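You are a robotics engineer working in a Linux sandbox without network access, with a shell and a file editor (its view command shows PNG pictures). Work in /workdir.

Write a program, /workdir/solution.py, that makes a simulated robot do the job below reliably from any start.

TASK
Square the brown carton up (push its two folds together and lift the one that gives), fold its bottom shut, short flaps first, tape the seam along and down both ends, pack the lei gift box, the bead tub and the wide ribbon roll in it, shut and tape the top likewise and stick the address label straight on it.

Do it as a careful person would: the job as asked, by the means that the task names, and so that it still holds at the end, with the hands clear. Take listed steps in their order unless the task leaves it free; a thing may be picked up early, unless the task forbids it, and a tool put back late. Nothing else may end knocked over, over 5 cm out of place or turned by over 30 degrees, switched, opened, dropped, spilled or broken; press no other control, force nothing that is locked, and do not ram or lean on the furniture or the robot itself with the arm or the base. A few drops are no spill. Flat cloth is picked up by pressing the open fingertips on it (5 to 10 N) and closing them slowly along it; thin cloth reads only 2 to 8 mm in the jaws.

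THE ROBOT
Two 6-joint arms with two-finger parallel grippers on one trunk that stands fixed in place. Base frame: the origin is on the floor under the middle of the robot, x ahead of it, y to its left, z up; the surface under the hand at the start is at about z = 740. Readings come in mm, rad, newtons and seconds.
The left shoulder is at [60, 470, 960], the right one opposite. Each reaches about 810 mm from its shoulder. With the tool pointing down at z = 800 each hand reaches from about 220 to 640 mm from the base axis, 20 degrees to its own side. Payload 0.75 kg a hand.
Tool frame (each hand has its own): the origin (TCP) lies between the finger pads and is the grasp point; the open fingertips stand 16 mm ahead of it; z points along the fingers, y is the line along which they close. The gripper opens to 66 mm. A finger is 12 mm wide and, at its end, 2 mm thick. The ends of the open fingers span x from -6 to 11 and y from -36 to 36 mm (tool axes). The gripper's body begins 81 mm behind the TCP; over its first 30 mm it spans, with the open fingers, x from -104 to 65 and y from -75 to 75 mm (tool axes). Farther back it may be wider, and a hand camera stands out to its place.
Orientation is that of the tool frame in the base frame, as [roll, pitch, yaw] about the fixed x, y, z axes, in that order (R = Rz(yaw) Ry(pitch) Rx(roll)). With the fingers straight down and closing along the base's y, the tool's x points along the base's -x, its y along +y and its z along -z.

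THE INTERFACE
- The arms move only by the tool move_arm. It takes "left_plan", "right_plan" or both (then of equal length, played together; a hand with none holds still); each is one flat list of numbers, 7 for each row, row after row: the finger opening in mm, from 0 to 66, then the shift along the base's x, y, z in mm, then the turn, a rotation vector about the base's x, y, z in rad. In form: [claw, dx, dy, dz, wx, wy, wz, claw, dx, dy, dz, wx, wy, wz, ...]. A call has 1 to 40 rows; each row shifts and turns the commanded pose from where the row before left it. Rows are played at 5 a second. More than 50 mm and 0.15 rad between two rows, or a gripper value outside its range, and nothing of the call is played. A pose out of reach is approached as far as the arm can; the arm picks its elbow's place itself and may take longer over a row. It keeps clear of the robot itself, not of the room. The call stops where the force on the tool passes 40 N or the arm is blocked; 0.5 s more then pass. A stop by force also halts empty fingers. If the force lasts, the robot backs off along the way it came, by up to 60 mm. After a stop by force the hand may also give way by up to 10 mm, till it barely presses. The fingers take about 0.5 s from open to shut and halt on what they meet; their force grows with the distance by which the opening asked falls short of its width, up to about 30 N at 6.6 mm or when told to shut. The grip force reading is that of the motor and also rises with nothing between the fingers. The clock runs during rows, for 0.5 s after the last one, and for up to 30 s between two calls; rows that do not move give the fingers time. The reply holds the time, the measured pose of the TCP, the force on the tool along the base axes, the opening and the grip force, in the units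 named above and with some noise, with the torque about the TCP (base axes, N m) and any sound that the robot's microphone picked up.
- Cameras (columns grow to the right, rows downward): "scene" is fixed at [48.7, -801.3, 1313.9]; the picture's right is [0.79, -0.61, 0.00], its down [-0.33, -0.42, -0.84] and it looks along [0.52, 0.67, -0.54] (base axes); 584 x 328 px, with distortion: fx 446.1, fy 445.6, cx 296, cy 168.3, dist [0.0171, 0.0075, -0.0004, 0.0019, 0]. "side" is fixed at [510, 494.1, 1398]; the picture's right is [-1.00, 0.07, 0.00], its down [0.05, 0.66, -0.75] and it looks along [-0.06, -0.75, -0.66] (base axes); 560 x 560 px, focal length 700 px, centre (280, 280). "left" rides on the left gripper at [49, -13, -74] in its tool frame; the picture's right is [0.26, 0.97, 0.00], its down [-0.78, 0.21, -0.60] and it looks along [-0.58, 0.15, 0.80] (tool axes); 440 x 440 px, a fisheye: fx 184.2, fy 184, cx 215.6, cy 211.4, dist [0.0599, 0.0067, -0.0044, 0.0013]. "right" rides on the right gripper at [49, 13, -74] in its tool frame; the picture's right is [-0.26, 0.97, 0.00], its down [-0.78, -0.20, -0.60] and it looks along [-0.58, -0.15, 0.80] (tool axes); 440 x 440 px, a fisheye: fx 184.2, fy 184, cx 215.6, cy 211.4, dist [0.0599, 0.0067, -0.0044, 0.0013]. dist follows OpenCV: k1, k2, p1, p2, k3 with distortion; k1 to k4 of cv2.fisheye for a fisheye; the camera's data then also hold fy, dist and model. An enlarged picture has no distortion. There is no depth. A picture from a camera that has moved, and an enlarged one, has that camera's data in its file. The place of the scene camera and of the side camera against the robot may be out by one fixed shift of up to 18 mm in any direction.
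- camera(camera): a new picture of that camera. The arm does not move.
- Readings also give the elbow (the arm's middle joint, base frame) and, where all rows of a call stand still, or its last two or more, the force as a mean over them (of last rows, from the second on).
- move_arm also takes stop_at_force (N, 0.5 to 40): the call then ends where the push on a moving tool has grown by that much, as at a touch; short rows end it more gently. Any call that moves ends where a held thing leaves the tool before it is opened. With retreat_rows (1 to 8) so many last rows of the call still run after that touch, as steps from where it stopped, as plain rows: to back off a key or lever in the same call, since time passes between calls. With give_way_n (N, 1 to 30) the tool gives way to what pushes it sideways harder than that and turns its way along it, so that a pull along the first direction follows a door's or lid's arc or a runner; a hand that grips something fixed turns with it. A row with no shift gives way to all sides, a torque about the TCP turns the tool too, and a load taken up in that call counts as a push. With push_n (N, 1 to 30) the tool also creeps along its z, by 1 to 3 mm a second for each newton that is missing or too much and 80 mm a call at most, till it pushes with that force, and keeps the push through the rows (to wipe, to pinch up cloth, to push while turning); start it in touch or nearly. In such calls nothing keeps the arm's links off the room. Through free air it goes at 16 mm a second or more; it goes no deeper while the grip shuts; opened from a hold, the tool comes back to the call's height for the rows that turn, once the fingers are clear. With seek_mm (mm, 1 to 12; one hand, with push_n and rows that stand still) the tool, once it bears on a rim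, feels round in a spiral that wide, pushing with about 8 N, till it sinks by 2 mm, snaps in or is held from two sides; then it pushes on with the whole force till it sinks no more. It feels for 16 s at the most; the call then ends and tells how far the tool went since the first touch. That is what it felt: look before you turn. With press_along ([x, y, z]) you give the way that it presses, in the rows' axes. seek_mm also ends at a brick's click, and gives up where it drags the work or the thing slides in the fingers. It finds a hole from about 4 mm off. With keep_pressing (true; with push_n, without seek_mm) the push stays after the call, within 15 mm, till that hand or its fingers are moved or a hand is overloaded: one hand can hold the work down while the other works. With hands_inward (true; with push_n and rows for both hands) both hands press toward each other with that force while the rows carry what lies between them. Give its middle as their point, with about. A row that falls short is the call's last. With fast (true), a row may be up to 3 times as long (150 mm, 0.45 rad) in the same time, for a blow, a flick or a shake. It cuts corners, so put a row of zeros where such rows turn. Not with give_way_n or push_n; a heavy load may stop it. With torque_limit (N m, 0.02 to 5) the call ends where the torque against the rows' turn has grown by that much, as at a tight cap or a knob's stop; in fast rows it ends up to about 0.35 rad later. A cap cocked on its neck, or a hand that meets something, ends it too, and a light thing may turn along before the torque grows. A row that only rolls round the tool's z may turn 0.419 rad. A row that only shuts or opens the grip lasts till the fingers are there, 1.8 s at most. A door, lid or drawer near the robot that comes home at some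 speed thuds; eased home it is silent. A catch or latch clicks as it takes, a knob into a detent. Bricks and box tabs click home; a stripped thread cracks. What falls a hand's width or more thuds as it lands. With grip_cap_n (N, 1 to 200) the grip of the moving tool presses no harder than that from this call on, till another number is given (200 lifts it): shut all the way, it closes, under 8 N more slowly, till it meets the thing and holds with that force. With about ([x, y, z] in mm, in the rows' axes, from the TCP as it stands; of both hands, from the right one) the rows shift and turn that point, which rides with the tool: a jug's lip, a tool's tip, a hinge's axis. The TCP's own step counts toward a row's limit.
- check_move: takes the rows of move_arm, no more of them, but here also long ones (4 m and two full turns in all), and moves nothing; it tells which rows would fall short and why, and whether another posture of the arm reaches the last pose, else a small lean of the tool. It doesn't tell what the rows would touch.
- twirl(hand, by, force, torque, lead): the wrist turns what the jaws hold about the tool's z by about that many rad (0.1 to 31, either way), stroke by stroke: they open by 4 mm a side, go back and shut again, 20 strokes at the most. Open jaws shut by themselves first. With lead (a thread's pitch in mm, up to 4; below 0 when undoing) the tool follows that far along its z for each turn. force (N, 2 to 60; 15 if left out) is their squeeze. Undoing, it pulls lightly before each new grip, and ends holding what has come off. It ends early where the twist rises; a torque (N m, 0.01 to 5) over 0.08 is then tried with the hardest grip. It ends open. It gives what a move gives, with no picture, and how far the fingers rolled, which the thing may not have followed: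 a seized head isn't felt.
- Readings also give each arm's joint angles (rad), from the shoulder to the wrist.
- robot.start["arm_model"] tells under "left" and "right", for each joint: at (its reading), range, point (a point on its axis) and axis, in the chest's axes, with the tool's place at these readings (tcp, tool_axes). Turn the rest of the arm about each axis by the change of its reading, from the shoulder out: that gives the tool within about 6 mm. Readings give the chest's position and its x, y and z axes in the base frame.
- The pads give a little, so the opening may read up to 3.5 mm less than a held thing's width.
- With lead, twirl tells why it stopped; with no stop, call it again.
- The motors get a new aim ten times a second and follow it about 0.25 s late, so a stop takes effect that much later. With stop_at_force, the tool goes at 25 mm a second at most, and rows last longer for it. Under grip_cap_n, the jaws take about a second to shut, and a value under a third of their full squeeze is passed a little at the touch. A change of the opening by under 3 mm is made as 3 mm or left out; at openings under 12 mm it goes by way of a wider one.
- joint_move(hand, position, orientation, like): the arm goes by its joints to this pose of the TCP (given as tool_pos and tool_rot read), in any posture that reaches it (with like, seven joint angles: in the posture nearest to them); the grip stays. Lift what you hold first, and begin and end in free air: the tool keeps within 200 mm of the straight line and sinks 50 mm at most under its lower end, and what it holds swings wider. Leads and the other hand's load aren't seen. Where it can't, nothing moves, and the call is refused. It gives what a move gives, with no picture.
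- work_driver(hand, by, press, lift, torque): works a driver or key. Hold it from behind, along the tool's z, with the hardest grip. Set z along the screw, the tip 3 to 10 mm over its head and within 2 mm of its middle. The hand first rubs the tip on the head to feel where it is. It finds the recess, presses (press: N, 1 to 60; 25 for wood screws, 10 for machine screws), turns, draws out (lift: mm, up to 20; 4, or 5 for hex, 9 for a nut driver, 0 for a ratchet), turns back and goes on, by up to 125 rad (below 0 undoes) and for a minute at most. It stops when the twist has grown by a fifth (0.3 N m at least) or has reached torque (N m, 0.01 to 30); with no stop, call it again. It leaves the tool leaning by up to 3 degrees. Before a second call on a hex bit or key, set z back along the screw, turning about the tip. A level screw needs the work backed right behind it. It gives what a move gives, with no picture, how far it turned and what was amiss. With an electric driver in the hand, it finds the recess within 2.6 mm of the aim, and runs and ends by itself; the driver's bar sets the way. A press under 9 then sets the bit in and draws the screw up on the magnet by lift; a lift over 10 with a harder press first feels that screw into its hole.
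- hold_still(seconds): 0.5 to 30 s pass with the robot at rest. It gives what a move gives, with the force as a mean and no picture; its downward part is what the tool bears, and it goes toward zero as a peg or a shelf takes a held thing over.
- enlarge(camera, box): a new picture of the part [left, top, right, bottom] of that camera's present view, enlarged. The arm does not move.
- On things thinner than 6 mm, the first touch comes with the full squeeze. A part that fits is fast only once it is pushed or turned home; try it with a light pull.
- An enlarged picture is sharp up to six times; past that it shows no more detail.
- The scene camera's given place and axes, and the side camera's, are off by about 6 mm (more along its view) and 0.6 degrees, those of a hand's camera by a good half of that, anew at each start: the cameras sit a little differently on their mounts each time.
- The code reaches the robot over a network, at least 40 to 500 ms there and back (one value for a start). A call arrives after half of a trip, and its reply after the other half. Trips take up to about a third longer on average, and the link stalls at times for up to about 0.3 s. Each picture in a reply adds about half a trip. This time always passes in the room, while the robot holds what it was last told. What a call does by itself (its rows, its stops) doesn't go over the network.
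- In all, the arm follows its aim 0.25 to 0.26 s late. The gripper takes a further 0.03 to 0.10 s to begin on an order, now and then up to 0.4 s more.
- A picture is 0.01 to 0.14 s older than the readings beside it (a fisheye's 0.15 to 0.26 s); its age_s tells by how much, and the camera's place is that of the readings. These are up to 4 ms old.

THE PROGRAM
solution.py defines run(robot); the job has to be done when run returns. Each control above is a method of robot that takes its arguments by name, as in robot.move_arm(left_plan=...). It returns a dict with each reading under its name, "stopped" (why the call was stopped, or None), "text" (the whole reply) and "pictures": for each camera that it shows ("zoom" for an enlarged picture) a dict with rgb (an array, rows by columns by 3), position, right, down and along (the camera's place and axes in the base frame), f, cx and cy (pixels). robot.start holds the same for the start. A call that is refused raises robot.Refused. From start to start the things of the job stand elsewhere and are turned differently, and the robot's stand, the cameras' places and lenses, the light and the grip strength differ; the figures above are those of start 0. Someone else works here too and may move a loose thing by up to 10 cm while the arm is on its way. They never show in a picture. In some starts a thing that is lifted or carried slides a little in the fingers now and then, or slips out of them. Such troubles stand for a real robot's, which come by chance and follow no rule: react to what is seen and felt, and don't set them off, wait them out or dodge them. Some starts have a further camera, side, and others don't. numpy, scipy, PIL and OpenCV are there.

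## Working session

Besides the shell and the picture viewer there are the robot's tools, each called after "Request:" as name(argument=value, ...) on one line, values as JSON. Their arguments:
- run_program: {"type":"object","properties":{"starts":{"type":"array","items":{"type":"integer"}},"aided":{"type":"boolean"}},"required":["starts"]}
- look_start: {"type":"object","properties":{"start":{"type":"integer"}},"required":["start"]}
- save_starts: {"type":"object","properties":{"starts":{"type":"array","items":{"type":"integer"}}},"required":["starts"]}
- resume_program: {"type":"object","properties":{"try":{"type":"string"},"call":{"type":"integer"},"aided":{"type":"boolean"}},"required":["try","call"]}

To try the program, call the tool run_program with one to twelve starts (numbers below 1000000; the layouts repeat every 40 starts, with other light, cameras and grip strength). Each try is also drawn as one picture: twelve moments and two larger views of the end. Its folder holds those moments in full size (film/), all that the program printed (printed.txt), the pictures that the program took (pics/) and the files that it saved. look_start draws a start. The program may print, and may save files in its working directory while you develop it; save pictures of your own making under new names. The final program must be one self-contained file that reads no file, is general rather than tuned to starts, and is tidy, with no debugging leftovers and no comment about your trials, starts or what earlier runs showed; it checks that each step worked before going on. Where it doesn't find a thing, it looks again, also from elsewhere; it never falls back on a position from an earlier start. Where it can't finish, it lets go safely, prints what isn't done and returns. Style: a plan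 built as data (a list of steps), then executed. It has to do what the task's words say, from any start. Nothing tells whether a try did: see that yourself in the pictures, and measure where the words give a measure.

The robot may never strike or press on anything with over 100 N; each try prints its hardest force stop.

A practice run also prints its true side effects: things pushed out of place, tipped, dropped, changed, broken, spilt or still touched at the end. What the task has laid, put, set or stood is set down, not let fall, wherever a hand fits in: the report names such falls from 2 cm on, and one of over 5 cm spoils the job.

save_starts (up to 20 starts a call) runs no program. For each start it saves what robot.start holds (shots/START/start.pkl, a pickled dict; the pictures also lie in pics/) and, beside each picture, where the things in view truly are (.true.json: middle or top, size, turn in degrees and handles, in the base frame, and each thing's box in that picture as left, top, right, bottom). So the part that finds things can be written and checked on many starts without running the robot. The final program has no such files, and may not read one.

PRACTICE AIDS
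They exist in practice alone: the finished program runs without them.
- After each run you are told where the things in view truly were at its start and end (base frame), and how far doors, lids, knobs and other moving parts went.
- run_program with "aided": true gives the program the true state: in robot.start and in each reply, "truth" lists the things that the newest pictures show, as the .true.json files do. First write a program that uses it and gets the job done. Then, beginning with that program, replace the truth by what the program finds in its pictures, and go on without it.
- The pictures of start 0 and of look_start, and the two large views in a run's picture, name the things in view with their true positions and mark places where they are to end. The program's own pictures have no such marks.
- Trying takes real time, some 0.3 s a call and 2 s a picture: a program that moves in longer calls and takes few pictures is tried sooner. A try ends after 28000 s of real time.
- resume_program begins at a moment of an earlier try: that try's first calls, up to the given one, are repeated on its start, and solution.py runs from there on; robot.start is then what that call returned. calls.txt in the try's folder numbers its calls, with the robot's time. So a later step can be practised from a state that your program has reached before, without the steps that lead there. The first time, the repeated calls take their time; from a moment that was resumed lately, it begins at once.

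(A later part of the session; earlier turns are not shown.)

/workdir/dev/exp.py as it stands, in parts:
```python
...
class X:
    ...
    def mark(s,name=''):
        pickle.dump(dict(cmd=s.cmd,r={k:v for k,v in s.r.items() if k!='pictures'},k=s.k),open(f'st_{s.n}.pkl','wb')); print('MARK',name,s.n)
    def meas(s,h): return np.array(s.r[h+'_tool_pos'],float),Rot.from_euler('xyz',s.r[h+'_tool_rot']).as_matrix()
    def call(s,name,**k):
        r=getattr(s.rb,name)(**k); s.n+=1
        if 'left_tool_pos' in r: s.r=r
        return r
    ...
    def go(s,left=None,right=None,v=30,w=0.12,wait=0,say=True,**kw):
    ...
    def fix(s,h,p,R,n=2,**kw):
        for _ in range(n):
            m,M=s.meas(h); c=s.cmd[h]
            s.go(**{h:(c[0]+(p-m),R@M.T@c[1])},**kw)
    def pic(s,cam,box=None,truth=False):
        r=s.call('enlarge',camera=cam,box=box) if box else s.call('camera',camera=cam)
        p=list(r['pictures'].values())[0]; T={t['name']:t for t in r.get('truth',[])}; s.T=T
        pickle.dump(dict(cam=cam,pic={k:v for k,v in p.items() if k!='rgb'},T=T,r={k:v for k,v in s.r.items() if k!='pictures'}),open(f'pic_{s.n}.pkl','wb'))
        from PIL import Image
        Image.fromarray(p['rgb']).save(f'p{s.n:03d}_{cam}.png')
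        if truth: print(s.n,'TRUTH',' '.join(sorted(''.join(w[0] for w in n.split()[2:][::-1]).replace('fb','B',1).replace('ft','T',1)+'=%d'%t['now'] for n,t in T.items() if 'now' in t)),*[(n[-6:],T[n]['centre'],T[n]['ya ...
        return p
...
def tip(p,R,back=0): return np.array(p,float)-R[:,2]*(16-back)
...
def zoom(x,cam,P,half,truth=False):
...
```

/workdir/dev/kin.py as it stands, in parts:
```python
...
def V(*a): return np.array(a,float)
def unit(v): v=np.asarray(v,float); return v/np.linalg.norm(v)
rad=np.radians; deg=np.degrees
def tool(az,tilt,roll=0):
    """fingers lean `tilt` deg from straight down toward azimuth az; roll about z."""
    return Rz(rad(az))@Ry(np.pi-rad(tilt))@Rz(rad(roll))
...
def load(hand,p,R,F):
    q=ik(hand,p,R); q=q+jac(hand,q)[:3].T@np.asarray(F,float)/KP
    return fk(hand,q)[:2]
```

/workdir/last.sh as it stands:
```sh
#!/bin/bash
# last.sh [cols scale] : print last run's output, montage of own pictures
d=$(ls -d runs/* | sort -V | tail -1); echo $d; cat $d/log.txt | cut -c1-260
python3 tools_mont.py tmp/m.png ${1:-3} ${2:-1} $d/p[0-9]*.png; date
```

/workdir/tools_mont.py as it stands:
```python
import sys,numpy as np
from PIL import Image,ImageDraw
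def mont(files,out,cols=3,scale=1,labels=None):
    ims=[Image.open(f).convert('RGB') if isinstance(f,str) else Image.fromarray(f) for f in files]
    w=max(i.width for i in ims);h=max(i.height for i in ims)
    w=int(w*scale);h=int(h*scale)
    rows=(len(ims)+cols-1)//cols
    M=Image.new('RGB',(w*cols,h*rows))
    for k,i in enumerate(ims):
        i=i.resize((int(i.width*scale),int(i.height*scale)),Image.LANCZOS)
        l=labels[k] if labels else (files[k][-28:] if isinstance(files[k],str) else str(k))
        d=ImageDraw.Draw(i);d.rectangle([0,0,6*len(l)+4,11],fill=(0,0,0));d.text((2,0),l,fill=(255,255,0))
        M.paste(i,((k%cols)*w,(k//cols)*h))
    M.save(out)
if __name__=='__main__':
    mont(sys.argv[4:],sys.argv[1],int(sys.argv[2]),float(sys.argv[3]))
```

```bash
cd /workdir; ./last.sh 4 0.55
```

```text
runs/013_start37
18 t30 l p[444.7   2.1 752.6] e[-1.7  4.3 -1.5] er[0.  0.3 0.9] F[-3.8  3.1  1.5] w0.0 g25.4
18 t30 r p[ 448.2 -384.3  757.1] e[-1.  -1.4  8.1] er[ 1.1 -0.3 -0.6] F[-0.6  0.3  1.2] w0.0 g18.1
19 t32 l p[442.9   0.3 752. ] e[ 5.1  9.4 -0.6] er[0.1 0.1 1.2] F[-1.9  3.7  2.4] w0.0 g25.0
19 t32 r p[ 446.8 -381.1  756.2] e[ 0.5 -6.5  6.4] er[ 0.6 -0.5 -1.2] F[ 0.4 -1.7  0.9] w0.0 g17.9
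20 t34 l p[443.1   0.4 751.9] e[ 5.3  9.5 -0.7] er[0.1 0.  1.1] F[-2.8  6.5  4.6] w0.0 g25.0
20 t34 r p[ 444.3 -380.9  776.5] e[-2.1 -8.1 -3.2] er[ 0.7  0.5 -1.3] F[ 2.4 -3.  -3.4] w0.0 g17.7
21 TRUTH Bb=0 Bf=0 Bl=0 Tb=0 Tf=0 Tl=0 Tr=0 wb=178 wl=2 wr=2 ('carton', [449.0, -117.0, 748.0], -90.0, 3)
22 t38 l p[463.3  -3.9 751.4] e[25.5  5.2 -1.2] er[ 0.7 -0.2  2.6] F[-6.7 19.3  8.5] w0.0 g24.4
22 t38 r p[ 449.5 -385.   775.4] e[  3.1 -12.2  -4.3] er[-0.3 -0.1 -3.7] F[  2.6 -14.6  -1.6] w0.0 g18.2
23 TRUTH Bb=0 Bf=0 Bl=0 Tb=0 Tf=0 Tl=0 Tr=0 wb=178 wl=2 wr=2 ('carton', [465.0, -122.0, 748.0], -92.0, 3)
STOPPED stopped in row 14 (right hand): the arm was blocked; the commanded pose is now the measured one
24 t42 l p[483.1  -6.7 751.7] e[0. 0. 0.] er[0. 0. 0.] F[ 1.3 -1.7  1.5] w0.0 g25.1
24 t42 r p[ 455.3 -385.9  774.6] e[0. 0. 0.] er[0. 0. 0.] F[ 0.3  0.7 -0.9] w0.0 g19.0
25 TRUTH Bb=0 Bf=0 Bl=0 Tb=0 Tf=0 Tl=0 Tr=0 wb=178 wl=2 wr=2 ('carton', [480.0, -125.0, 747.0], -94.0, 3)
26 t45 l p[489.4 -53.5 760.5] e[  6.3 -46.8   8.8] er[-0.2 -0.6  0.9] F[-4.4  6.4  4.2] w0.0 g24.7
26 t45 r p[ 460.5 -336.7  772.9] e[ 5.2 49.2 -1.7] er[-0.3 -0.2 -0.7] F[-2.4 -2.6  0. ] w0.0 g19.7
27 TRUTH Bb=0 Bf=0 Bl=0 Tb=0 Tf=0 Tl=0 Tr=0 wb=178 wl=2 wr=2 ('carton', [475.0, -73.0, 747.0], -92.0, 3)
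28 t47 l p[488.6 -54.4 760.6] e[  5.5 -47.7   8.9] er[-0.2 -0.6  0.8] F[-1.   4.4  3.3] w0.0 g25.1
28 t47 r p[ 460.8 -332.3  771.9] e[ 5.5 53.6 -2.7] er[-0.4 -0.2 -0.7] F[-2.3 -3.1  0.5] w0.0 g19.6
29 TRUTH Bb=0 Bf=0 Bl=0 Tb=0 Tf=0 Tl=0 Tr=0 wb=178 wl=2 wr=2 ('carton', [475.0, -69.0, 747.0], -92.0, 3)
MARK  29
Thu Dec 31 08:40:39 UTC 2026
```

```bash
cd /workdir
cat > solution.py <<'E'
import sys; sys.path.insert(0,'/workdir/dev')
from exp import *
def run(robot):
    x=X(robot,('009_start37',15))
    RL=tool(-60,45,0); RR=tool(90,45,90)
    x.go(left=(tip(V(430,-140,850),RL),RL,0),right=(tip(V(345,-388,850),RR),RR,0),say=False)
    x.go(left=(tip(V(430,-140,748),RL),RL),right=(tip(V(345,-388,736),RR),RR),v=15)
    x.go(right=(tip(V(345,-360,735),RR),),v=4)
    def arc(a,r=52): return (tip(V(400-r*np.cos(rad(a))+6*np.sin(rad(a)),-358,738+r*np.sin(rad(a))),RR),)
    x.go(right=[arc(a) for a in range(5,41,5)]); x.pic('side',truth=True)
    x.go(right=[arc(a) for a in range(45,91,5)]); x.pic('side',truth=True)
    x.go(right=[arc(60),arc(30),(tip(V(340,-400,770),RR),)]); x.pic('side',truth=True)
    x.call('hold_still',seconds=5); x.pic('side',truth=True)
    x.mark()
E
```

```text
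(no output)
```

Request:
resume_program(try="009_start37", call=15, aided=true)

```text
start 37: the program ran to its end; ended at 46 s after 11 calls; force stops 0; side effects: order carton left is still touched; picture: runs/014_start37/film.png
truly, at the start (base frame, mm): brown carton middle [450.0, -117.0, 742.0], turned -90.0 degrees; lei gift box middle [335.0, 249.0, 763.0], turned 91.0 degrees; brown carton inside top [406.0, -117.0, 818.0], turned -90.0 degrees; bead tub middle [410.0, 205.0, 767.0], turned 89.0 degrees; wide ribbon roll middle [411.0, 287.0, 764.0], turned 79.0 degrees; address label middle [535.0, 173.0, 815.0], turned -70.0 degrees; brown carton left bottom flap middle [365.0, -82.0, 748.0], turned to 0.0 degrees (shut 90.0, open 0.0); brown carton front bottom flap middle [361.0, -117.0, 742.0], turned to 0.0 degrees (shut 90.0, open 0.0); brown carton left wall middle [450.0, -81.0, 748.0], turned to 2.0 degrees (shut 90.0, open 0.0); order tray middle [375.0, 248.0, 746.0], turned 89.0 degrees; brown carton back bottom flap middle [362.0, -267.0, 751.0], turned to 0.0 degrees (shut 90.0, open 0.0); brown carton left top flap middle [535.0, -81.0, 748.0], turned to 0.0 degrees (shut 90.0, open 0.0); label feeder middle [559.0, 182.0, 777.0], turned -70.0 degrees; brown carton front top flap middle [539.0, -116.0, 742.0], turned to 0.0 degrees (shut 90.0, open 0.0); brown carton back wall middle [451.0, -266.0, 751.0], turned to 178.0 degrees (shut 90.0, open 0.0); brown carton right bottom flap middle [366.0, -302.0, 744.0], turned to -0.0 degrees (shut 90.0, open 0.0)
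truly, at the end (base frame, mm): brown carton middle [463.0, -117.0, 742.0], turned -91.0 degrees; lei gift box middle [335.0, 249.0, 763.0], turned 91.0 degrees; brown carton inside top [418.0, -117.0, 818.0], turned -91.0 degrees; bead tub middle [410.0, 205.0, 767.0], turned 89.0 degrees; wide ribbon roll middle [411.0, 287.0, 764.0], turned 79.0 degrees; address label middle [535.0, 173.0, 815.0], turned -70.0 degrees; brown carton left wall middle [464.0, -82.0, 748.0], turned to 2.0 degrees (shut 90.0, open 0.0); brown carton front bottom flap middle [374.0, -116.0, 742.0], turned to 0.1 degrees (shut 90.0, open 0.0); brown carton left bottom flap middle [379.0, -81.0, 748.0], turned to 0.1 degrees (shut 90.0, open 0.0); brown carton front top flap middle [552.0, -118.0, 742.0], turned to 0.1 degrees (shut 90.0, open 0.0); brown carton left top flap middle [548.0, -83.0, 748.0], turned to 0.0 degrees (shut 90.0, open 0.0); brown carton right bottom flap middle [376.0, -301.0, 745.0], turned to 0.7 degrees (shut 90.0, open 0.0); brown carton back wall middle [461.0, -267.0, 751.0], turned to 178.0 degrees (shut 90.0, open 0.0); brown carton back bottom flap middle [372.0, -266.0, 751.0], turned to -0.8 degrees (shut 90.0, open 0.0); brown carton right wall middle [460.0, -302.0, 744.0], turned to 2.0 degrees (shut 90.0, open 0.0); brown carton back top flap middle [550.0, -268.0, 751.0], turned to 0.0 degrees (shut 90.0, open 0.0)
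truly, parts that move: brown carton left bottom flap turns from 90 (shut) to 0 (open) degrees: 0 at the start, 0 to 0.1 on the way, 0.1 at the end; brown carton front bottom flap turns from 90 (shut) to 0 (open) degrees: 0 at the start, 0 to 0.1 on the way, 0.1 at the end; brown carton left wall turns from 90 (shut) to 0 (open) degrees: 2 at the start, 2 to 2 on the way, 2 at the end; brown carton back bottom flap turns from 90 (shut) to 0 (open) degrees: 0 at the start, -5.5 to 0 on the way, -0.8 at the end; brown carton left top flap turns from 90 (shut) to 0 (open) degrees: 0 at the start, 0 to 0 on the way, 0 at the end; brown carton front top flap turns from 90 (shut) to 0 (open) degrees: 0 at the start, 0 to 0.1 on the way, 0.1 at the end; brown carton back wall turns from 90 (shut) to 0 (open) degrees: 178 at the start, 178 to 178 on the way, 178 at the end; brown carton right bottom flap turns from 90 (shut) to 0 (open) degrees: -0 at the start, -0 to 5.6 on the way, 0.7 at the end
```

```bash
cd /workdir; ./last.sh 4 0.55
```

```text
runs/014_start37
17 t30 l p[ 424.9 -126.9  762.2] e[0.6 3.3 2.9] er[-0.2  0.3 -0.3] F[-2.9  5.6  6.1] w0.0 g24.6
17 t30 r p[ 340.2 -399.1  756.6] e[-4.8  0.2  9.3] er[ 1.1  0.2 -0.5] F[-1.3  0.4  1.9] w0.0 g17.6
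18 t32 r p[ 345.3 -377.5  753.7] e[ 0.3 -6.2  7.4] er[ 0.7 -0.4 -1.1] F[-1.1 -3.6  0.7] w0.0 g18.0
19 t34 r p[ 356.9 -378.8  779.9] e[-7.1 -9.5 -2.8] er[ 0.3  1.2 -1.7] F[-1.7 -5.9 -7.8] w0.0 g17.9
20 TRUTH Bb=-5 Bf=0 Bl=0 Tb=0 Tf=0 Tl=0 Tr=0 wb=178 wl=2 wr=2 ('carton', [461.0, -118.0, 748.0], -89.0, 4)
21 t38 r p[ 401.  -380.2  802.9] e[ -5.  -10.9   1.6] er[ 0.1  0.2 -1.4] F[-5.1 -5.8 -3.1] w0.0 g18.1
22 TRUTH Bb=-5 Bf=0 Bl=0 Br=5 Tb=0 Tf=0 Tl=0 wb=178 wl=2 wr=2 ('carton', [475.0, -111.0, 756.0], -83.0, 7)
23 t40 r p[ 338.4 -410.3  783.9] e[-1.6  1.   2.6] er[ 1.   0.5 -0.8] F[ 2.7 -0.8 -3.5] w0.0 g18.1
24 TRUTH Bb=0 Bf=0 Bl=0 Tb=0 Tf=0 Tl=0 Tr=0 wb=178 wl=2 wr=2 ('carton', [463.0, -117.0, 742.0], -91.0, 0)
26 TRUTH Bb=0 Bf=0 Bl=0 Tb=0 Tf=0 Tl=0 Tr=0 wb=178 wl=2 wr=2 ('carton', [463.0, -117.0, 742.0], -91.0, 0)
MARK  26
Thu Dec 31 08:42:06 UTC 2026
```

View /workdir/tmp/m.png

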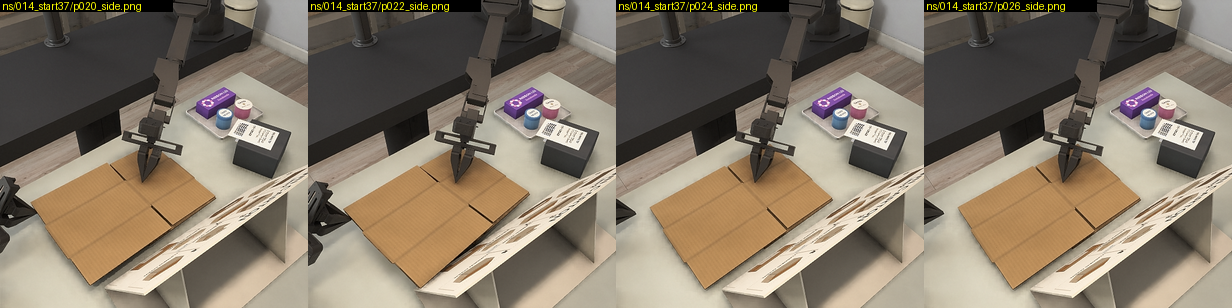

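```bash
cd /workdir; cat > solution.py <<'E'
import sys; sys.path.insert(0,'/workdir/dev')
from exp import *
def run(robot):
    x=X(robot,('009_start37',15))
    RL=tool(-90,45,-90); RR=tool(90,15,90)
    x.go(left=(tip(V(451,8,850),RL),RL,0),right=(tip(V(451,-392,850),RR),RR,0),say=False)
    x.go(left=(tip(V(451,8,745),RL),RL),right=(tip(V(451,-392,740),RR),RR),v=15,say=False)
    pl=tip(V(455,-6,738),RL); pr=tip(V(453,-380,735),RR)
    x.go(left=load('left',pl,RL,[0,-2,0]),right=load('right',pr,RR,[0,2,0]),v=5)
    x.go(left=load('left',pl,RL,[0,-8,-5]),right=load('right',pr,RR,[0,8,0]),v=5)
    pr=pr+V(0,2,30)
    for F in (8,14,20,26,32):
        r=x.go(left=load('left',pl,RL,[0,-min(F,18),-12]),right=load('right',pr,RR,[0,F,0]),v=5); x.pic('side',truth=True)
        if r['stopped'] or x.T['brown carton left wall']['now']>6: break
    zoom(x,'left',V(440,-7,744),20); zoom(x,'right',V(440,-377,770),20)
    x.mark()
E
```

```text
(no output)
```

Request:
resume_program(try="009_start37", call=15, aided=true)

```text
start 37: the program ran to its end; ended at 45 s after 18 calls; force stops 0; side effects: order carton left is still touched; order carton back is still touched; picture: runs/015_start37/film.png
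truly, at the start (base frame, mm): brown carton middle [450.0, -117.0, 742.0], turned -90.0 degrees; lei gift box middle [335.0, 249.0, 763.0], turned 91.0 degrees; brown carton inside top [406.0, -117.0, 818.0], turned -90.0 degrees; bead tub middle [410.0, 205.0, 767.0], turned 89.0 degrees; wide ribbon roll middle [411.0, 287.0, 764.0], turned 79.0 degrees; address label middle [535.0, 173.0, 815.0], turned -70.0 degrees; brown carton left bottom flap middle [365.0, -82.0, 748.0], turned to 0.0 degrees (shut 90.0, open 0.0); brown carton front bottom flap middle [361.0, -117.0, 742.0], turned to 0.0 degrees (shut 90.0, open 0.0); brown carton left wall middle [450.0, -81.0, 748.0], turned to 2.0 degrees (shut 90.0, open 0.0); order tray middle [375.0, 248.0, 746.0], turned 89.0 degrees; brown carton back bottom flap middle [362.0, -267.0, 751.0], turned to 0.0 degrees (shut 90.0, open 0.0); brown carton left top flap middle [535.0, -81.0, 748.0], turned to 0.0 degrees (shut 90.0, open 0.0); label feeder middle [559.0, 182.0, 777.0], turned -70.0 degrees; brown carton front top flap middle [539.0, -116.0, 742.0], turned to 0.0 degrees (shut 90.0, open 0.0); brown carton back wall middle [451.0, -266.0, 751.0], turned to 178.0 degrees (shut 90.0, open 0.0); brown carton right bottom flap middle [366.0, -302.0, 744.0], turned to -0.0 degrees (shut 90.0, open 0.0)
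truly, at the end (base frame, mm): brown carton middle [447.0, -83.0, 749.0], turned -92.0 degrees; lei gift box middle [335.0, 249.0, 763.0], turned 91.0 degrees; brown carton inside top [403.0, -76.0, 826.0], turned -92.0 degrees; bead tub middle [410.0, 205.0, 767.0], turned 89.0 degrees; wide ribbon roll middle [411.0, 287.0, 764.0], turned 79.0 degrees; address label middle [535.0, 173.0, 815.0], turned -70.0 degrees; brown carton left wall middle [449.0, -48.0, 753.0], turned to 2.0 degrees (shut 90.0, open 0.0); brown carton right wall middle [440.0, -268.0, 764.0], turned to 2.0 degrees (shut 90.0, open 0.0); brown carton left top flap middle [534.0, -51.0, 753.0], turned to -0.0 degrees (shut 90.0, open 0.0); brown carton left bottom flap middle [364.0, -44.0, 753.0], turned to 0.0 degrees (shut 90.0, open 0.0); brown carton back wall middle [441.0, -232.0, 768.0], turned to 178.0 degrees (shut 90.0, open 0.0); brown carton right bottom flap middle [355.0, -264.0, 764.0], turned to -0.0 degrees (shut 90.0, open 0.0); brown carton right top flap middle [525.0, -271.0, 764.0], turned to 0.0 degrees (shut 90.0, open 0.0); brown carton front top flap middle [536.0, -87.0, 749.0], turned to 0.0 degrees (shut 90.0, open 0.0); brown carton front bottom flap middle [359.0, -80.0, 749.0], turned to -0.0 degrees (shut 90.0, open 0.0); brown carton back bottom flap middle [353.0, -228.0, 768.0], turned to 0.0 degrees (shut 90.0, open 0.0)
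truly, parts that move: brown carton left bottom flap turns from 90 (shut) to 0 (open) degrees: 0 at the start, 0 to 0 on the way, 0 at the end; brown carton front bottom flap turns from 90 (shut) to 0 (open) degrees: 0 at the start, 0 to 0 on the way, -0 at the end; brown carton left wall turns from 90 (shut) to 0 (open) degrees: 2 at the start, 2 to 2 on the way, 2 at the end; brown carton back bottom flap turns from 90 (shut) to 0 (open) degrees: 0 at the start, 0 to 0 on the way, 0 at the end; brown carton left top flap turns from 90 (shut) to 0 (open) degrees: 0 at the start, 0 to 0 on the way, -0 at the end; brown carton front top flap turns from 90 (shut) to 0 (open) degrees: 0 at the start, 0 to 0 on the way, 0 at the end; brown carton back wall turns from 90 (shut) to 0 (open) degrees: 178 at the start, 178 to 178 on the way, 178 at the end; brown carton right bottom flap turns from 90 (shut) to 0 (open) degrees: -0 at the start, -0 to -0 on the way, -0 at the end
```

```bash
cd /workdir; ./last.sh 4 0.55
```

```text
runs/015_start37
18 t31 l p[454.5   6.5 755.9] e[4.8 6.7 5.2] er[-0.2 -1.3  0.5] F[-3.2  3.5  6.3] w0.0 g25.4
18 t31 r p[ 446.6 -380.8  756.3] e[-5.1 -1.9  5.6] er[0.9 0.  0. ] F[-2.5  0.2  1.4] w0.0 g18.1
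19 t32 l p[445.1  -2.1 752.2] e[14.5 10.6  6.8] er[-0.6 -0.9  2.1] F[0.  3.5 6.1] w0.0 g25.0
19 t32 r p[ 444.9 -373.1  755.7] e[-2.5 -9.8  4.3] er[ 0.6 -0.2 -1.1] F[-0.5 -2.8  1.4] w0.0 g17.9
20 t34 l p[445.   -2.4 752.2] e[18.7  5.  20.1] er[-2.  -1.7  2.1] F[ 0.   5.5 16.6] w0.0 g24.5
20 t34 r p[ 440.8 -372.4  775.4] e[ -6.8 -11.2  -6.1] er[ 0.5  1.3 -1.2] F[-0.6 -3.  -3.5] w0.0 g18.4
21 TRUTH Bb=0 Bf=0 Bl=0 Tb=0 Tf=0 Tl=0 Tr=0 wb=178 wl=2 wr=2 ('carton', [450.0, -110.0, 748.0], -91.0, 3)
22 t37 l p[445.1  -2.2 752.2] e[35.3 20.6 15.9] er[-1.4 -1.5  4.2] F[ 0.2 11.  15.5] w0.0 g25.3
22 t37 r p[ 440.3 -372.2  777. ] e[ -2.5 -26.5  -5.3] er[ 0.1  0.9 -2.3] F[-0.2 -9.9 -2.4] w0.0 g17.6
23 TRUTH Bb=0 Bf=0 Bl=0 Tb=0 Tf=0 Tl=0 Tr=0 wb=178 wl=2 wr=2 ('carton', [450.0, -109.0, 748.0], -91.0, 3)
24 t39 l p[443.7  -3.9 752.6] e[45.3 28.9 13.5] er[-1.3 -0.9  6. ] F[ 0.9 11.3 14.9] w0.0 g25.3
24 t39 r p[ 440.8 -370.5  778. ] e[  3.3 -40.1  -5.1] er[-0.2  0.5 -3.6] F[  0.6 -15.6  -2.1] w0.0 g18.4
25 TRUTH Bb=0 Bf=0 Bl=0 Tb=0 Tf=0 Tl=0 Tr=0 wb=178 wl=2 wr=2 ('carton', [449.0, -107.0, 749.0], -91.0, 4)
26 t41 l p[442.4  -5.3 753.2] e[44.  27.5 14.1] er[-1.3 -0.8  5.8] F[ 1.6 12.3 16.9] w0.0 g25.0
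26 t41 r p[ 438.7 -366.2  778.3] e[  7.2 -50.9  -5.6] er[-0.6  0.6 -5.4] F[ -1.4 -19.8  -1.5] w0.0 g17.3
27 TRUTH Bb=0 Bf=0 Bl=0 Tb=0 Tf=0 Tl=0 Tr=0 wb=178 wl=2 wr=2 ('carton', [448.0, -102.0, 749.0], -91.0, 4)
28 t43 l p[442.5  -6.1 755. ] e[44.1 26.7 15.9] er[-1.5 -1.1  5.7] F[ 0.8 12.5 16.4] w0.0 g25.0
28 t43 r p[ 433.2 -350.1  779.3] e[  8.3 -49.7  -5.5] er[-0.8  0.8 -5.5] F[ -0.3 -18.9  -2.8] w0.0 g17.5
29 TRUTH Bb=0 Bf=0 Bl=0 Tb=0 Tf=0 Tl=0 Tr=0 wb=178 wl=2 wr=2 ('carton', [448.0, -85.0, 749.0], -92.0, 4)
MARK  33
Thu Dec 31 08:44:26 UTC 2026
```

```bash
cd /workdir; cat >> dev/kin.py <<'E'
def frame(z,x=None,y=None):
    z=unit(z)
    if x is not None: x=np.asarray(x,float); x=unit(x-z*(x@z)); y=np.cross(z,x)
    else: y=np.asarray(y,float); y=unit(y-z*(y@z)); x=np.cross(y,z)
    return np.column_stack([x,y,z])
E
cat > solution.py <<'E'
import sys; sys.path.insert(0,'/workdir/dev')
from exp import *
def run(robot):
    x=X(robot,('009_start37',15))
    RL=frame([0.66,-0.24,-0.707],x=[0,0.947,-0.32]); RR=tool(90,45,90)
    sg=-1 if RL[2,1]>0 else 1
    L=lambda *p:(V(*p)-RL@V(5,sg*34,16),RL,66)
    x.go(left=L(305,-135,850),right=(tip(V(345,-388,850),RR),RR,0),say=False)
    x.go(left=L(305,-135,755),right=(tip(V(345,-388,736),RR),RR),v=15)
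    x.go(left=L(305,-135,733),v=4); z0=x.meas('left')[0][2]
    p=L(305,-135,733)[0]; p[2]=z0+4.5
    x.go(left=(p,)); x.fix('left',p,RL,2)
    x.go(left=(x.cmd['left'][0]+V(26,0,0),),v=3); x.pic('side',truth=True)
    p=x.meas('left')[0]-V(0,0,2)
    x.go(left=load('left',p,RL,[1,0,-14]),v=3); zoom(x,'left',V(325,-135,744),25)
    x.go(right=(tip(V(350,-368,735),RR),),v=4); x.mark()
    def arc(a,r=141): return (tip(V(350,-227-r*np.cos(rad(a)),737+r*np.sin(rad(a))),RR),)
    x.go(right=[arc(a) for a in range(1,9,1)]); x.pic('side',truth=True)
    x.go(right=[arc(a) for a in range(9,16,1)]); x.pic('side',truth=True); x.mark()
    x.go(right=[arc(a) for a in range(15,0,-3)]); x.pic('side',truth=True)
E
```

```text
(no output)
```

Request:
resume_program(try="009_start37", call=15, aided=true)

```text
start 37: the program ran to its end; ended at 52 s after 18 calls; force stops 0; side effects: order carton left bottom is still touched; order carton front bottom is still touched; picture: runs/016_start37/film.png
truly, at the start (base frame, mm): brown carton middle [450.0, -117.0, 742.0], turned -90.0 degrees; lei gift box middle [335.0, 249.0, 763.0], turned 91.0 degrees; brown carton inside top [406.0, -117.0, 818.0], turned -90.0 degrees; bead tub middle [410.0, 205.0, 767.0], turned 89.0 degrees; wide ribbon roll middle [411.0, 287.0, 764.0], turned 79.0 degrees; address label middle [535.0, 173.0, 815.0], turned -70.0 degrees; brown carton left bottom flap middle [365.0, -82.0, 748.0], turned to 0.0 degrees (shut 90.0, open 0.0); brown carton front bottom flap middle [361.0, -117.0, 742.0], turned to 0.0 degrees (shut 90.0, open 0.0); brown carton left wall middle [450.0, -81.0, 748.0], turned to 2.0 degrees (shut 90.0, open 0.0); order tray middle [375.0,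 248.0, 746.0], turned 89.0 degrees; brown carton back bottom flap middle [362.0, -267.0, 751.0], turned to 0.0 degrees (shut 90.0, open 0.0); brown carton left top flap middle [535.0, -81.0, 748.0], turned to 0.0 degrees (shut 90.0, open 0.0); label feeder middle [559.0, 182.0, 777.0], turned -70.0 degrees; brown carton front top flap middle [539.0, -116.0, 742.0], turned to 0.0 degrees (shut 90.0, open 0.0); brown carton back wall middle [451.0, -266.0, 751.0], turned to 178.0 degrees (shut 90.0, open 0.0); brown carton right bottom flap middle [366.0, -302.0, 744.0], turned to -0.0 degrees (shut 90.0, open 0.0)
truly, at the end (base frame, mm): lei gift box middle [335.0, 249.0, 763.0], turned 91.0 degrees; brown carton inside top [406.0, -116.0, 819.0], turned -90.0 degrees; bead tub middle [410.0, 205.0, 767.0], turned 89.0 degrees; wide ribbon roll middle [411.0, 287.0, 764.0], turned 79.0 degrees; address label middle [535.0, 173.0, 815.0], turned -70.0 degrees; brown carton front bottom flap middle [362.0, -117.0, 742.0], turned to -0.0 degrees (shut 90.0, open 0.0); brown carton left bottom flap middle [365.0, -82.0, 748.0], turned to 0.0 degrees (shut 90.0, open 0.0); brown carton right bottom flap middle [366.0, -302.0, 744.0], turned to -0.0 degrees (shut 90.0, open 0.0); brown carton left wall middle [450.0, -81.0, 748.0], turned to 2.0 degrees (shut 90.0, open 0.0); brown carton back bottom flap middle [362.0, -267.0, 751.0], turned to 0.0 degrees (shut 90.0, open 0.0); brown carton right wall middle [451.0, -302.0, 744.0], turned to 2.0 degrees (shut 90.0, open 0.0); brown carton back wall middle [451.0, -266.0, 751.0], turned to 178.0 degrees (shut 90.0, open 0.0); brown carton left top flap middle [535.0, -81.0, 748.0], turned to 0.0 degrees (shut 90.0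, open 0.0); brown carton front top flap middle [539.0, -116.0, 742.0], turned to 0.0 degrees (shut 90.0, open 0.0); brown carton right top flap middle [536.0, -301.0, 744.0], turned to -0.0 degrees (shut 90.0, open 0.0); brown carton back top flap middle [540.0, -266.0, 751.0], turned to 0.0 degrees (shut 90.0, open 0.0)
truly, parts that move: brown carton left bottom flap turns from 90 (shut) to 0 (open) degrees: 0 at the start, 0 to 0 on the way, 0 at the end; brown carton front bottom flap turns from 90 (shut) to 0 (open) degrees: 0 at the start, 0 to 0 on the way, -0 at the end; brown carton left wall turns from 90 (shut) to 0 (open) degrees: 2 at the start, 2 to 2 on the way, 2 at the end; brown carton back bottom flap turns from 90 (shut) to 0 (open) degrees: 0 at the start, 0 to 0 on the way, 0 at the end; brown carton left top flap turns from 90 (shut) to 0 (open) degrees: 0 at the start, 0 to 0 on the way, 0 at the end; brown carton front top flap turns from 90 (shut) to 0 (open) degrees: 0 at the start, 0 to 0 on the way, 0 at the end; brown carton back wall turns from 90 (shut) to 0 (open) degrees: 178 at the start, 178 to 178 on the way, 178 at the end; brown carton right bottom flap turns from 90 (shut) to 0 (open) degrees: -0 at the start, -0 to -0 on the way, -0 at the end
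```

```bash
cd /workdir; ./last.sh 5 0.55
```

```text
runs/016_start37
17 t30 l p[ 319.  -126.3  790.2] e[-0.9  2.4  0.9] er[ 0.3  1.  -0.4] F[0.4 0.7 1.2] w66.0 g0.1
17 t30 r p[ 340.8 -399.3  758.1] e[-4.2  0.  10.8] er[ 1.3  0.1 -0.5] F[-1.3  0.4  1.9] w0.0 g25.3
18 t32 l p[ 318.1 -127.7  777.7] e[-1.8  1.  10.4] er[ 0.6  0.2 -1.1] F[-5.7 13.2 14.6] w65.0 g0.1
19 t33 l p[ 318.4 -127.4  777.6] e[-1.5  1.3 -4.6] er[ 0.5  0.5 -0.9] F[ 1.2 -3.8  4. ] w65.4 g0.0
20 t34 l p[ 318.9 -125.5  777.9] e[-2.4  4.4 -8.9] er[ 1.1  1.  -0.9] F[-0.9  3.9  0.8] w66.0 g0.0
21 t35 l p[ 319.9 -127.   780.6] e[ -2.4   6.1 -10.5] er[ 1.4  1.2 -0.9] F[-0.6  2.   0.3] w66.0 g0.0
22 t37 l p[ 345.2 -130.   786.8] e[-3.1  3.1 -4.3] er[ 0.9  0.8 -0.9] F[-1.1  3.2  2.2] w66.0 g0.0
23 TRUTH Bb=0 Bf=0 Bl=0 Tf=0 Tl=0 Tr=0 wb=178 wl=2 wr=2 ('carton', [450.0, -117.0, 742.0], -90.0, 0) ('pe gun', [438.0, -602.0, 769.0], -2.0, 0)
24 t41 l p[ 344.9 -126.8  779.7] e[ -0.9 -13.5  26.8] er[-3.7 -0.6 -0.8] F[ 1.8 -8.  14.4] w64.8 g0.1
27 t44 r p[ 346.4 -380.2  755.4] e[-3.6 -0.9  9.1] er[ 1.2 -0.1 -0.3] F[-1.8 -0.1  2.6] w0.0 g25.9
MARK  27
28 t47 r p[ 347.5 -379.2  770.7] e[-2.5 -1.3  2.8] er[ 1.1  0.5 -0.7] F[ 2.  -0.6 -3.3] w0.0 g26.3
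29 TRUTH Bb=0 Bf=0 Bl=0 Tb=0 Tf=0 Tl=0 Tr=0 wb=178 wl=2 wr=2 ('pe gun', [438.0, -602.0, 769.0], -2.0, 0)
30 t49 r p[ 348.8 -376.   787.9] e[-1.2 -1.5  3.1] er[ 1.   0.4 -0.7] F[ 3.  -0.1 -3.6] w0.0 g25.7
31 TRUTH Bb=0 Bf=0 Bl=0 Tb=0 Tf=0 Tl=0 Tr=0 wb=178 wl=2 wr=2 ('pe gun', [438.0, -602.0, 769.0], -2.0, 0)
MARK  31
32 t52 r p[ 344.5 -377.7  764.8] e[-5.5  1.4  9.1] er[ 1.2  0.1 -0.2] F[-1.   0.4  1.2] w0.0 g25.1
33 TRUTH Bb=0 Bf=0 Bl=0 Tb=0 Tf=0 Tl=0 Tr=0 wb=178 wl=2 wr=2 ('pe gun', [438.0, -602.0, 769.0], -2.0, 0)
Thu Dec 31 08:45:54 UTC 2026
```

View /workdir/tmp/m.png

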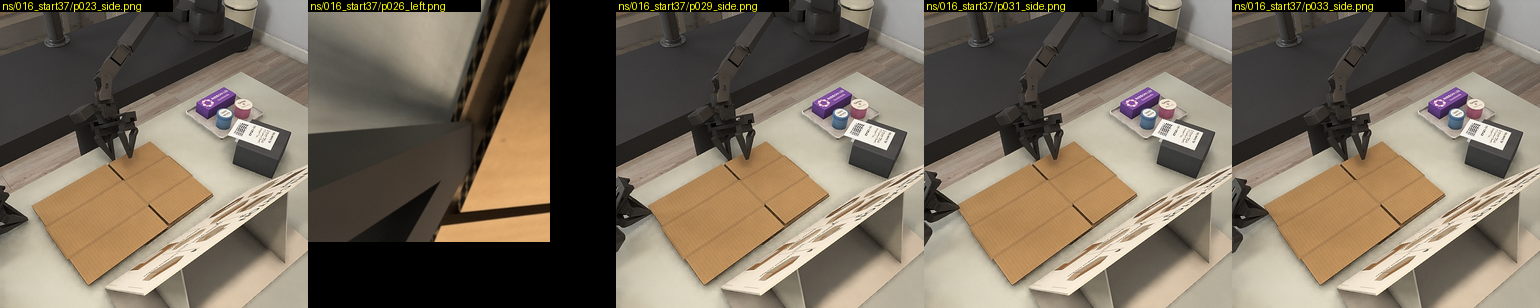

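```bash
cd /workdir; cat > solution.py <<'E'
import sys; sys.path.insert(0,'/workdir/dev')
from exp import *
def run(robot):
    x=X(robot,('016_start37',27))
    RR=tool(90,45,90)
    x.go(right=(tip(V(350,-356,733),RR),),v=4)
    def arc(a,r=130): return (tip(V(350,-227-r*np.cos(rad(a)),737+150*np.sin(rad(a))),RR),)
    x.go(right=[arc(a) for a in range(1,9,1)]); x.pic('side',truth=True)
    x.go(right=[arc(a) for a in range(9,16,1)]); x.pic('side',truth=True); x.mark()
    x.go(right=[arc(a) for a in range(16,30,1)]); x.pic('side',truth=True); x.mark()
    x.go(right=[arc(a) for a in range(28,0,-3)]); x.pic('side',truth=True)
E
```

```text
(no output)
```

Request:
resume_program(try="016_start37", call=27, aided=true)

```text
start 37: the program ran to its end; ended at 59 s after 9 calls; force stops 0; side effects: order carton right bottom is still touched; order carton front bottom is still touched; order carton back bottom is still touched; picture: runs/017_start37/film.png
truly, at the start (base frame, mm): brown carton middle [450.0, -117.0, 742.0], turned -90.0 degrees; lei gift box middle [335.0, 249.0, 763.0], turned 91.0 degrees; brown carton inside top [406.0, -117.0, 818.0], turned -90.0 degrees; bead tub middle [410.0, 205.0, 767.0], turned 89.0 degrees; wide ribbon roll middle [411.0, 287.0, 764.0], turned 79.0 degrees; address label middle [535.0, 173.0, 815.0], turned -70.0 degrees; brown carton left bottom flap middle [365.0, -82.0, 748.0], turned to 0.0 degrees (shut 90.0, open 0.0); brown carton front bottom flap middle [361.0, -117.0, 742.0], turned to 0.0 degrees (shut 90.0, open 0.0); brown carton left wall middle [450.0, -81.0, 748.0], turned to 2.0 degrees (shut 90.0, open 0.0); order tray middle [375.0, 248.0, 746.0], turned 89.0 degrees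; brown carton back bottom flap middle [362.0, -267.0, 751.0], turned to 0.0 degrees (shut 90.0, open 0.0); brown carton left top flap middle [535.0, -81.0, 748.0], turned to 0.0 degrees (shut 90.0, open 0.0); label feeder middle [559.0, 182.0, 777.0], turned -70.0 degrees; brown carton front top flap middle [539.0, -116.0, 742.0], turned to 0.0 degrees (shut 90.0, open 0.0); brown carton back wall middle [451.0, -266.0, 751.0], turned to 178.0 degrees (shut 90.0, open 0.0); brown carton right bottom flap middle [366.0, -302.0, 744.0], turned to -0.0 degrees (shut 90.0, open 0.0)
truly, at the end (base frame, mm): brown carton middle [452.0, -112.0, 742.0], turned -89.0 degrees; lei gift box middle [335.0, 249.0, 763.0], turned 91.0 degrees; brown carton inside top [407.0, -112.0, 819.0], turned -89.0 degrees; bead tub middle [410.0, 205.0, 767.0], turned 89.0 degrees; wide ribbon roll middle [411.0, 287.0, 764.0], turned 79.0 degrees; address label middle [535.0, 173.0, 815.0], turned -70.0 degrees; brown carton front bottom flap middle [363.0, -113.0, 742.0], turned to -0.2 degrees (shut 90.0, open 0.0); brown carton left bottom flap middle [366.0, -78.0, 748.0], turned to 0.6 degrees (shut 90.0, open 0.0); brown carton right bottom flap middle [369.0, -298.0, 744.0], turned to -0.3 degrees (shut 90.0, open 0.0); brown carton left wall middle [451.0, -76.0, 748.0], turned to 2.0 degrees (shut 90.0, open 0.0); brown carton back bottom flap middle [365.0, -263.0, 752.0], turned to -2.2 degrees (shut 90.0, open 0.0); brown carton right wall middle [454.0, -297.0, 744.0], turned to 2.0 degrees (shut 90.0, open 0.0); brown carton back wall middle [454.0, -261.0, 751.0], turned to 178.0 degrees (shut 90.0, open 0.0); brown carton left top flap middle [536.0, -75.0, 748.0],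 turned to -0.3 degrees (shut 90.0, open 0.0); brown carton front top flap middle [540.0, -110.0, 742.0], turned to 0.7 degrees (shut 90.0, open 0.0); brown carton right top flap middle [539.0, -295.0, 745.0], turned to 0.4 degrees (shut 90.0, open 0.0)
truly, parts that move: brown carton left bottom flap turns from 90 (shut) to 0 (open) degrees: 0 at the start, 0 to 4.5 on the way, 0.6 at the end; brown carton front bottom flap turns from 90 (shut) to 0 (open) degrees: 0 at the start, -3.5 to 0 on the way, -0.2 at the end; brown carton left wall turns from 90 (shut) to 0 (open) degrees: 2 at the start, 2 to 17.5 on the way, 2 at the end; brown carton back bottom flap turns from 90 (shut) to 0 (open) degrees: 0 at the start, -12.1 to 0 on the way, -2.2 at the end; brown carton left top flap turns from 90 (shut) to 0 (open) degrees: 0 at the start, -0.3 to 0 on the way, -0.3 at the end; brown carton front top flap turns from 90 (shut) to 0 (open) degrees: 0 at the start, 0 to 1.4 on the way, 0.7 at the end; brown carton back wall turns from 90 (shut) to 0 (open) degrees: 178 at the start, 162.5 to 178 on the way, 178 at the end; brown carton right bottom flap turns from 90 (shut) to 0 (open) degrees: -0 at the start, -0.3 to 1.6 on the way, -0.3 at the end
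```

```bash
cd /workdir; ./last.sh 5 0.55
```

```text
runs/017_start37
28 t46 r p[ 350.7 -375.4  753.7] e[ 0.7 -8.1  9.4] er[ 0.9 -0.4 -1.3] F[-1.7 -6.3  2.1] w0.0 g25.5
29 t48 r p[ 350.3 -374.3  771.7] e[ 0.3 -7.3  2.5] er[ 0.7  0.2 -1.6] F[ 1.7 -4.1 -3.5] w0.0 g25.2
30 TRUTH Bb=0 Bf=0 Bl=0 Br=0 Tf=0 Tl=0 Tr=0 wb=171 wl=9 wr=9 ('carton', [450.0, -115.0, 742.0], -89.0, 0)
31 t51 r p[ 350.  -370.9  788.9] e[ 0.  -7.   1.8] er[ 0.7  0.3 -1.5] F[ 2.2 -3.6 -4. ] w0.0 g25.7
32 TRUTH Bb=0 Bf=0 Bl=0 Br=1 Tf=0 Tl=0 Tr=0 wb=163 wl=16 wr=16 ('carton', [450.0, -115.0, 742.0], -89.0, 0)
MARK  32
33 t55 r p[ 352.2 -367.4  819.7] e[  2.2 -15.4  -1.3] er[ 0.   0.5 -2.8] F[  3.4  -8.4 -10.2] w0.0 g25.6
34 TRUTH Bb=-12 Bf=-3 Bl=4 Br=0 Tf=1 Tl=0 Tr=0 wb=162 wl=17 wr=17 ('carton', [452.0, -112.0, 746.0], -89.0, 2)
MARK  34
35 t58 r p[ 348.3 -372.8  760.7] e[-1.7 -4.5  9.8] er[ 1.  -0.2 -1.1] F[-2.6 -4.2  7.2] w0.0 g25.2
36 TRUTH Bb=-2 Bf=0 Bl=0 Tb=0 Tf=0 Tl=0 Tr=0 wb=178 wl=2 wr=2 ('carton', [452.0, -112.0, 742.0], -89.0, 0)
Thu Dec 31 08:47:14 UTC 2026
```

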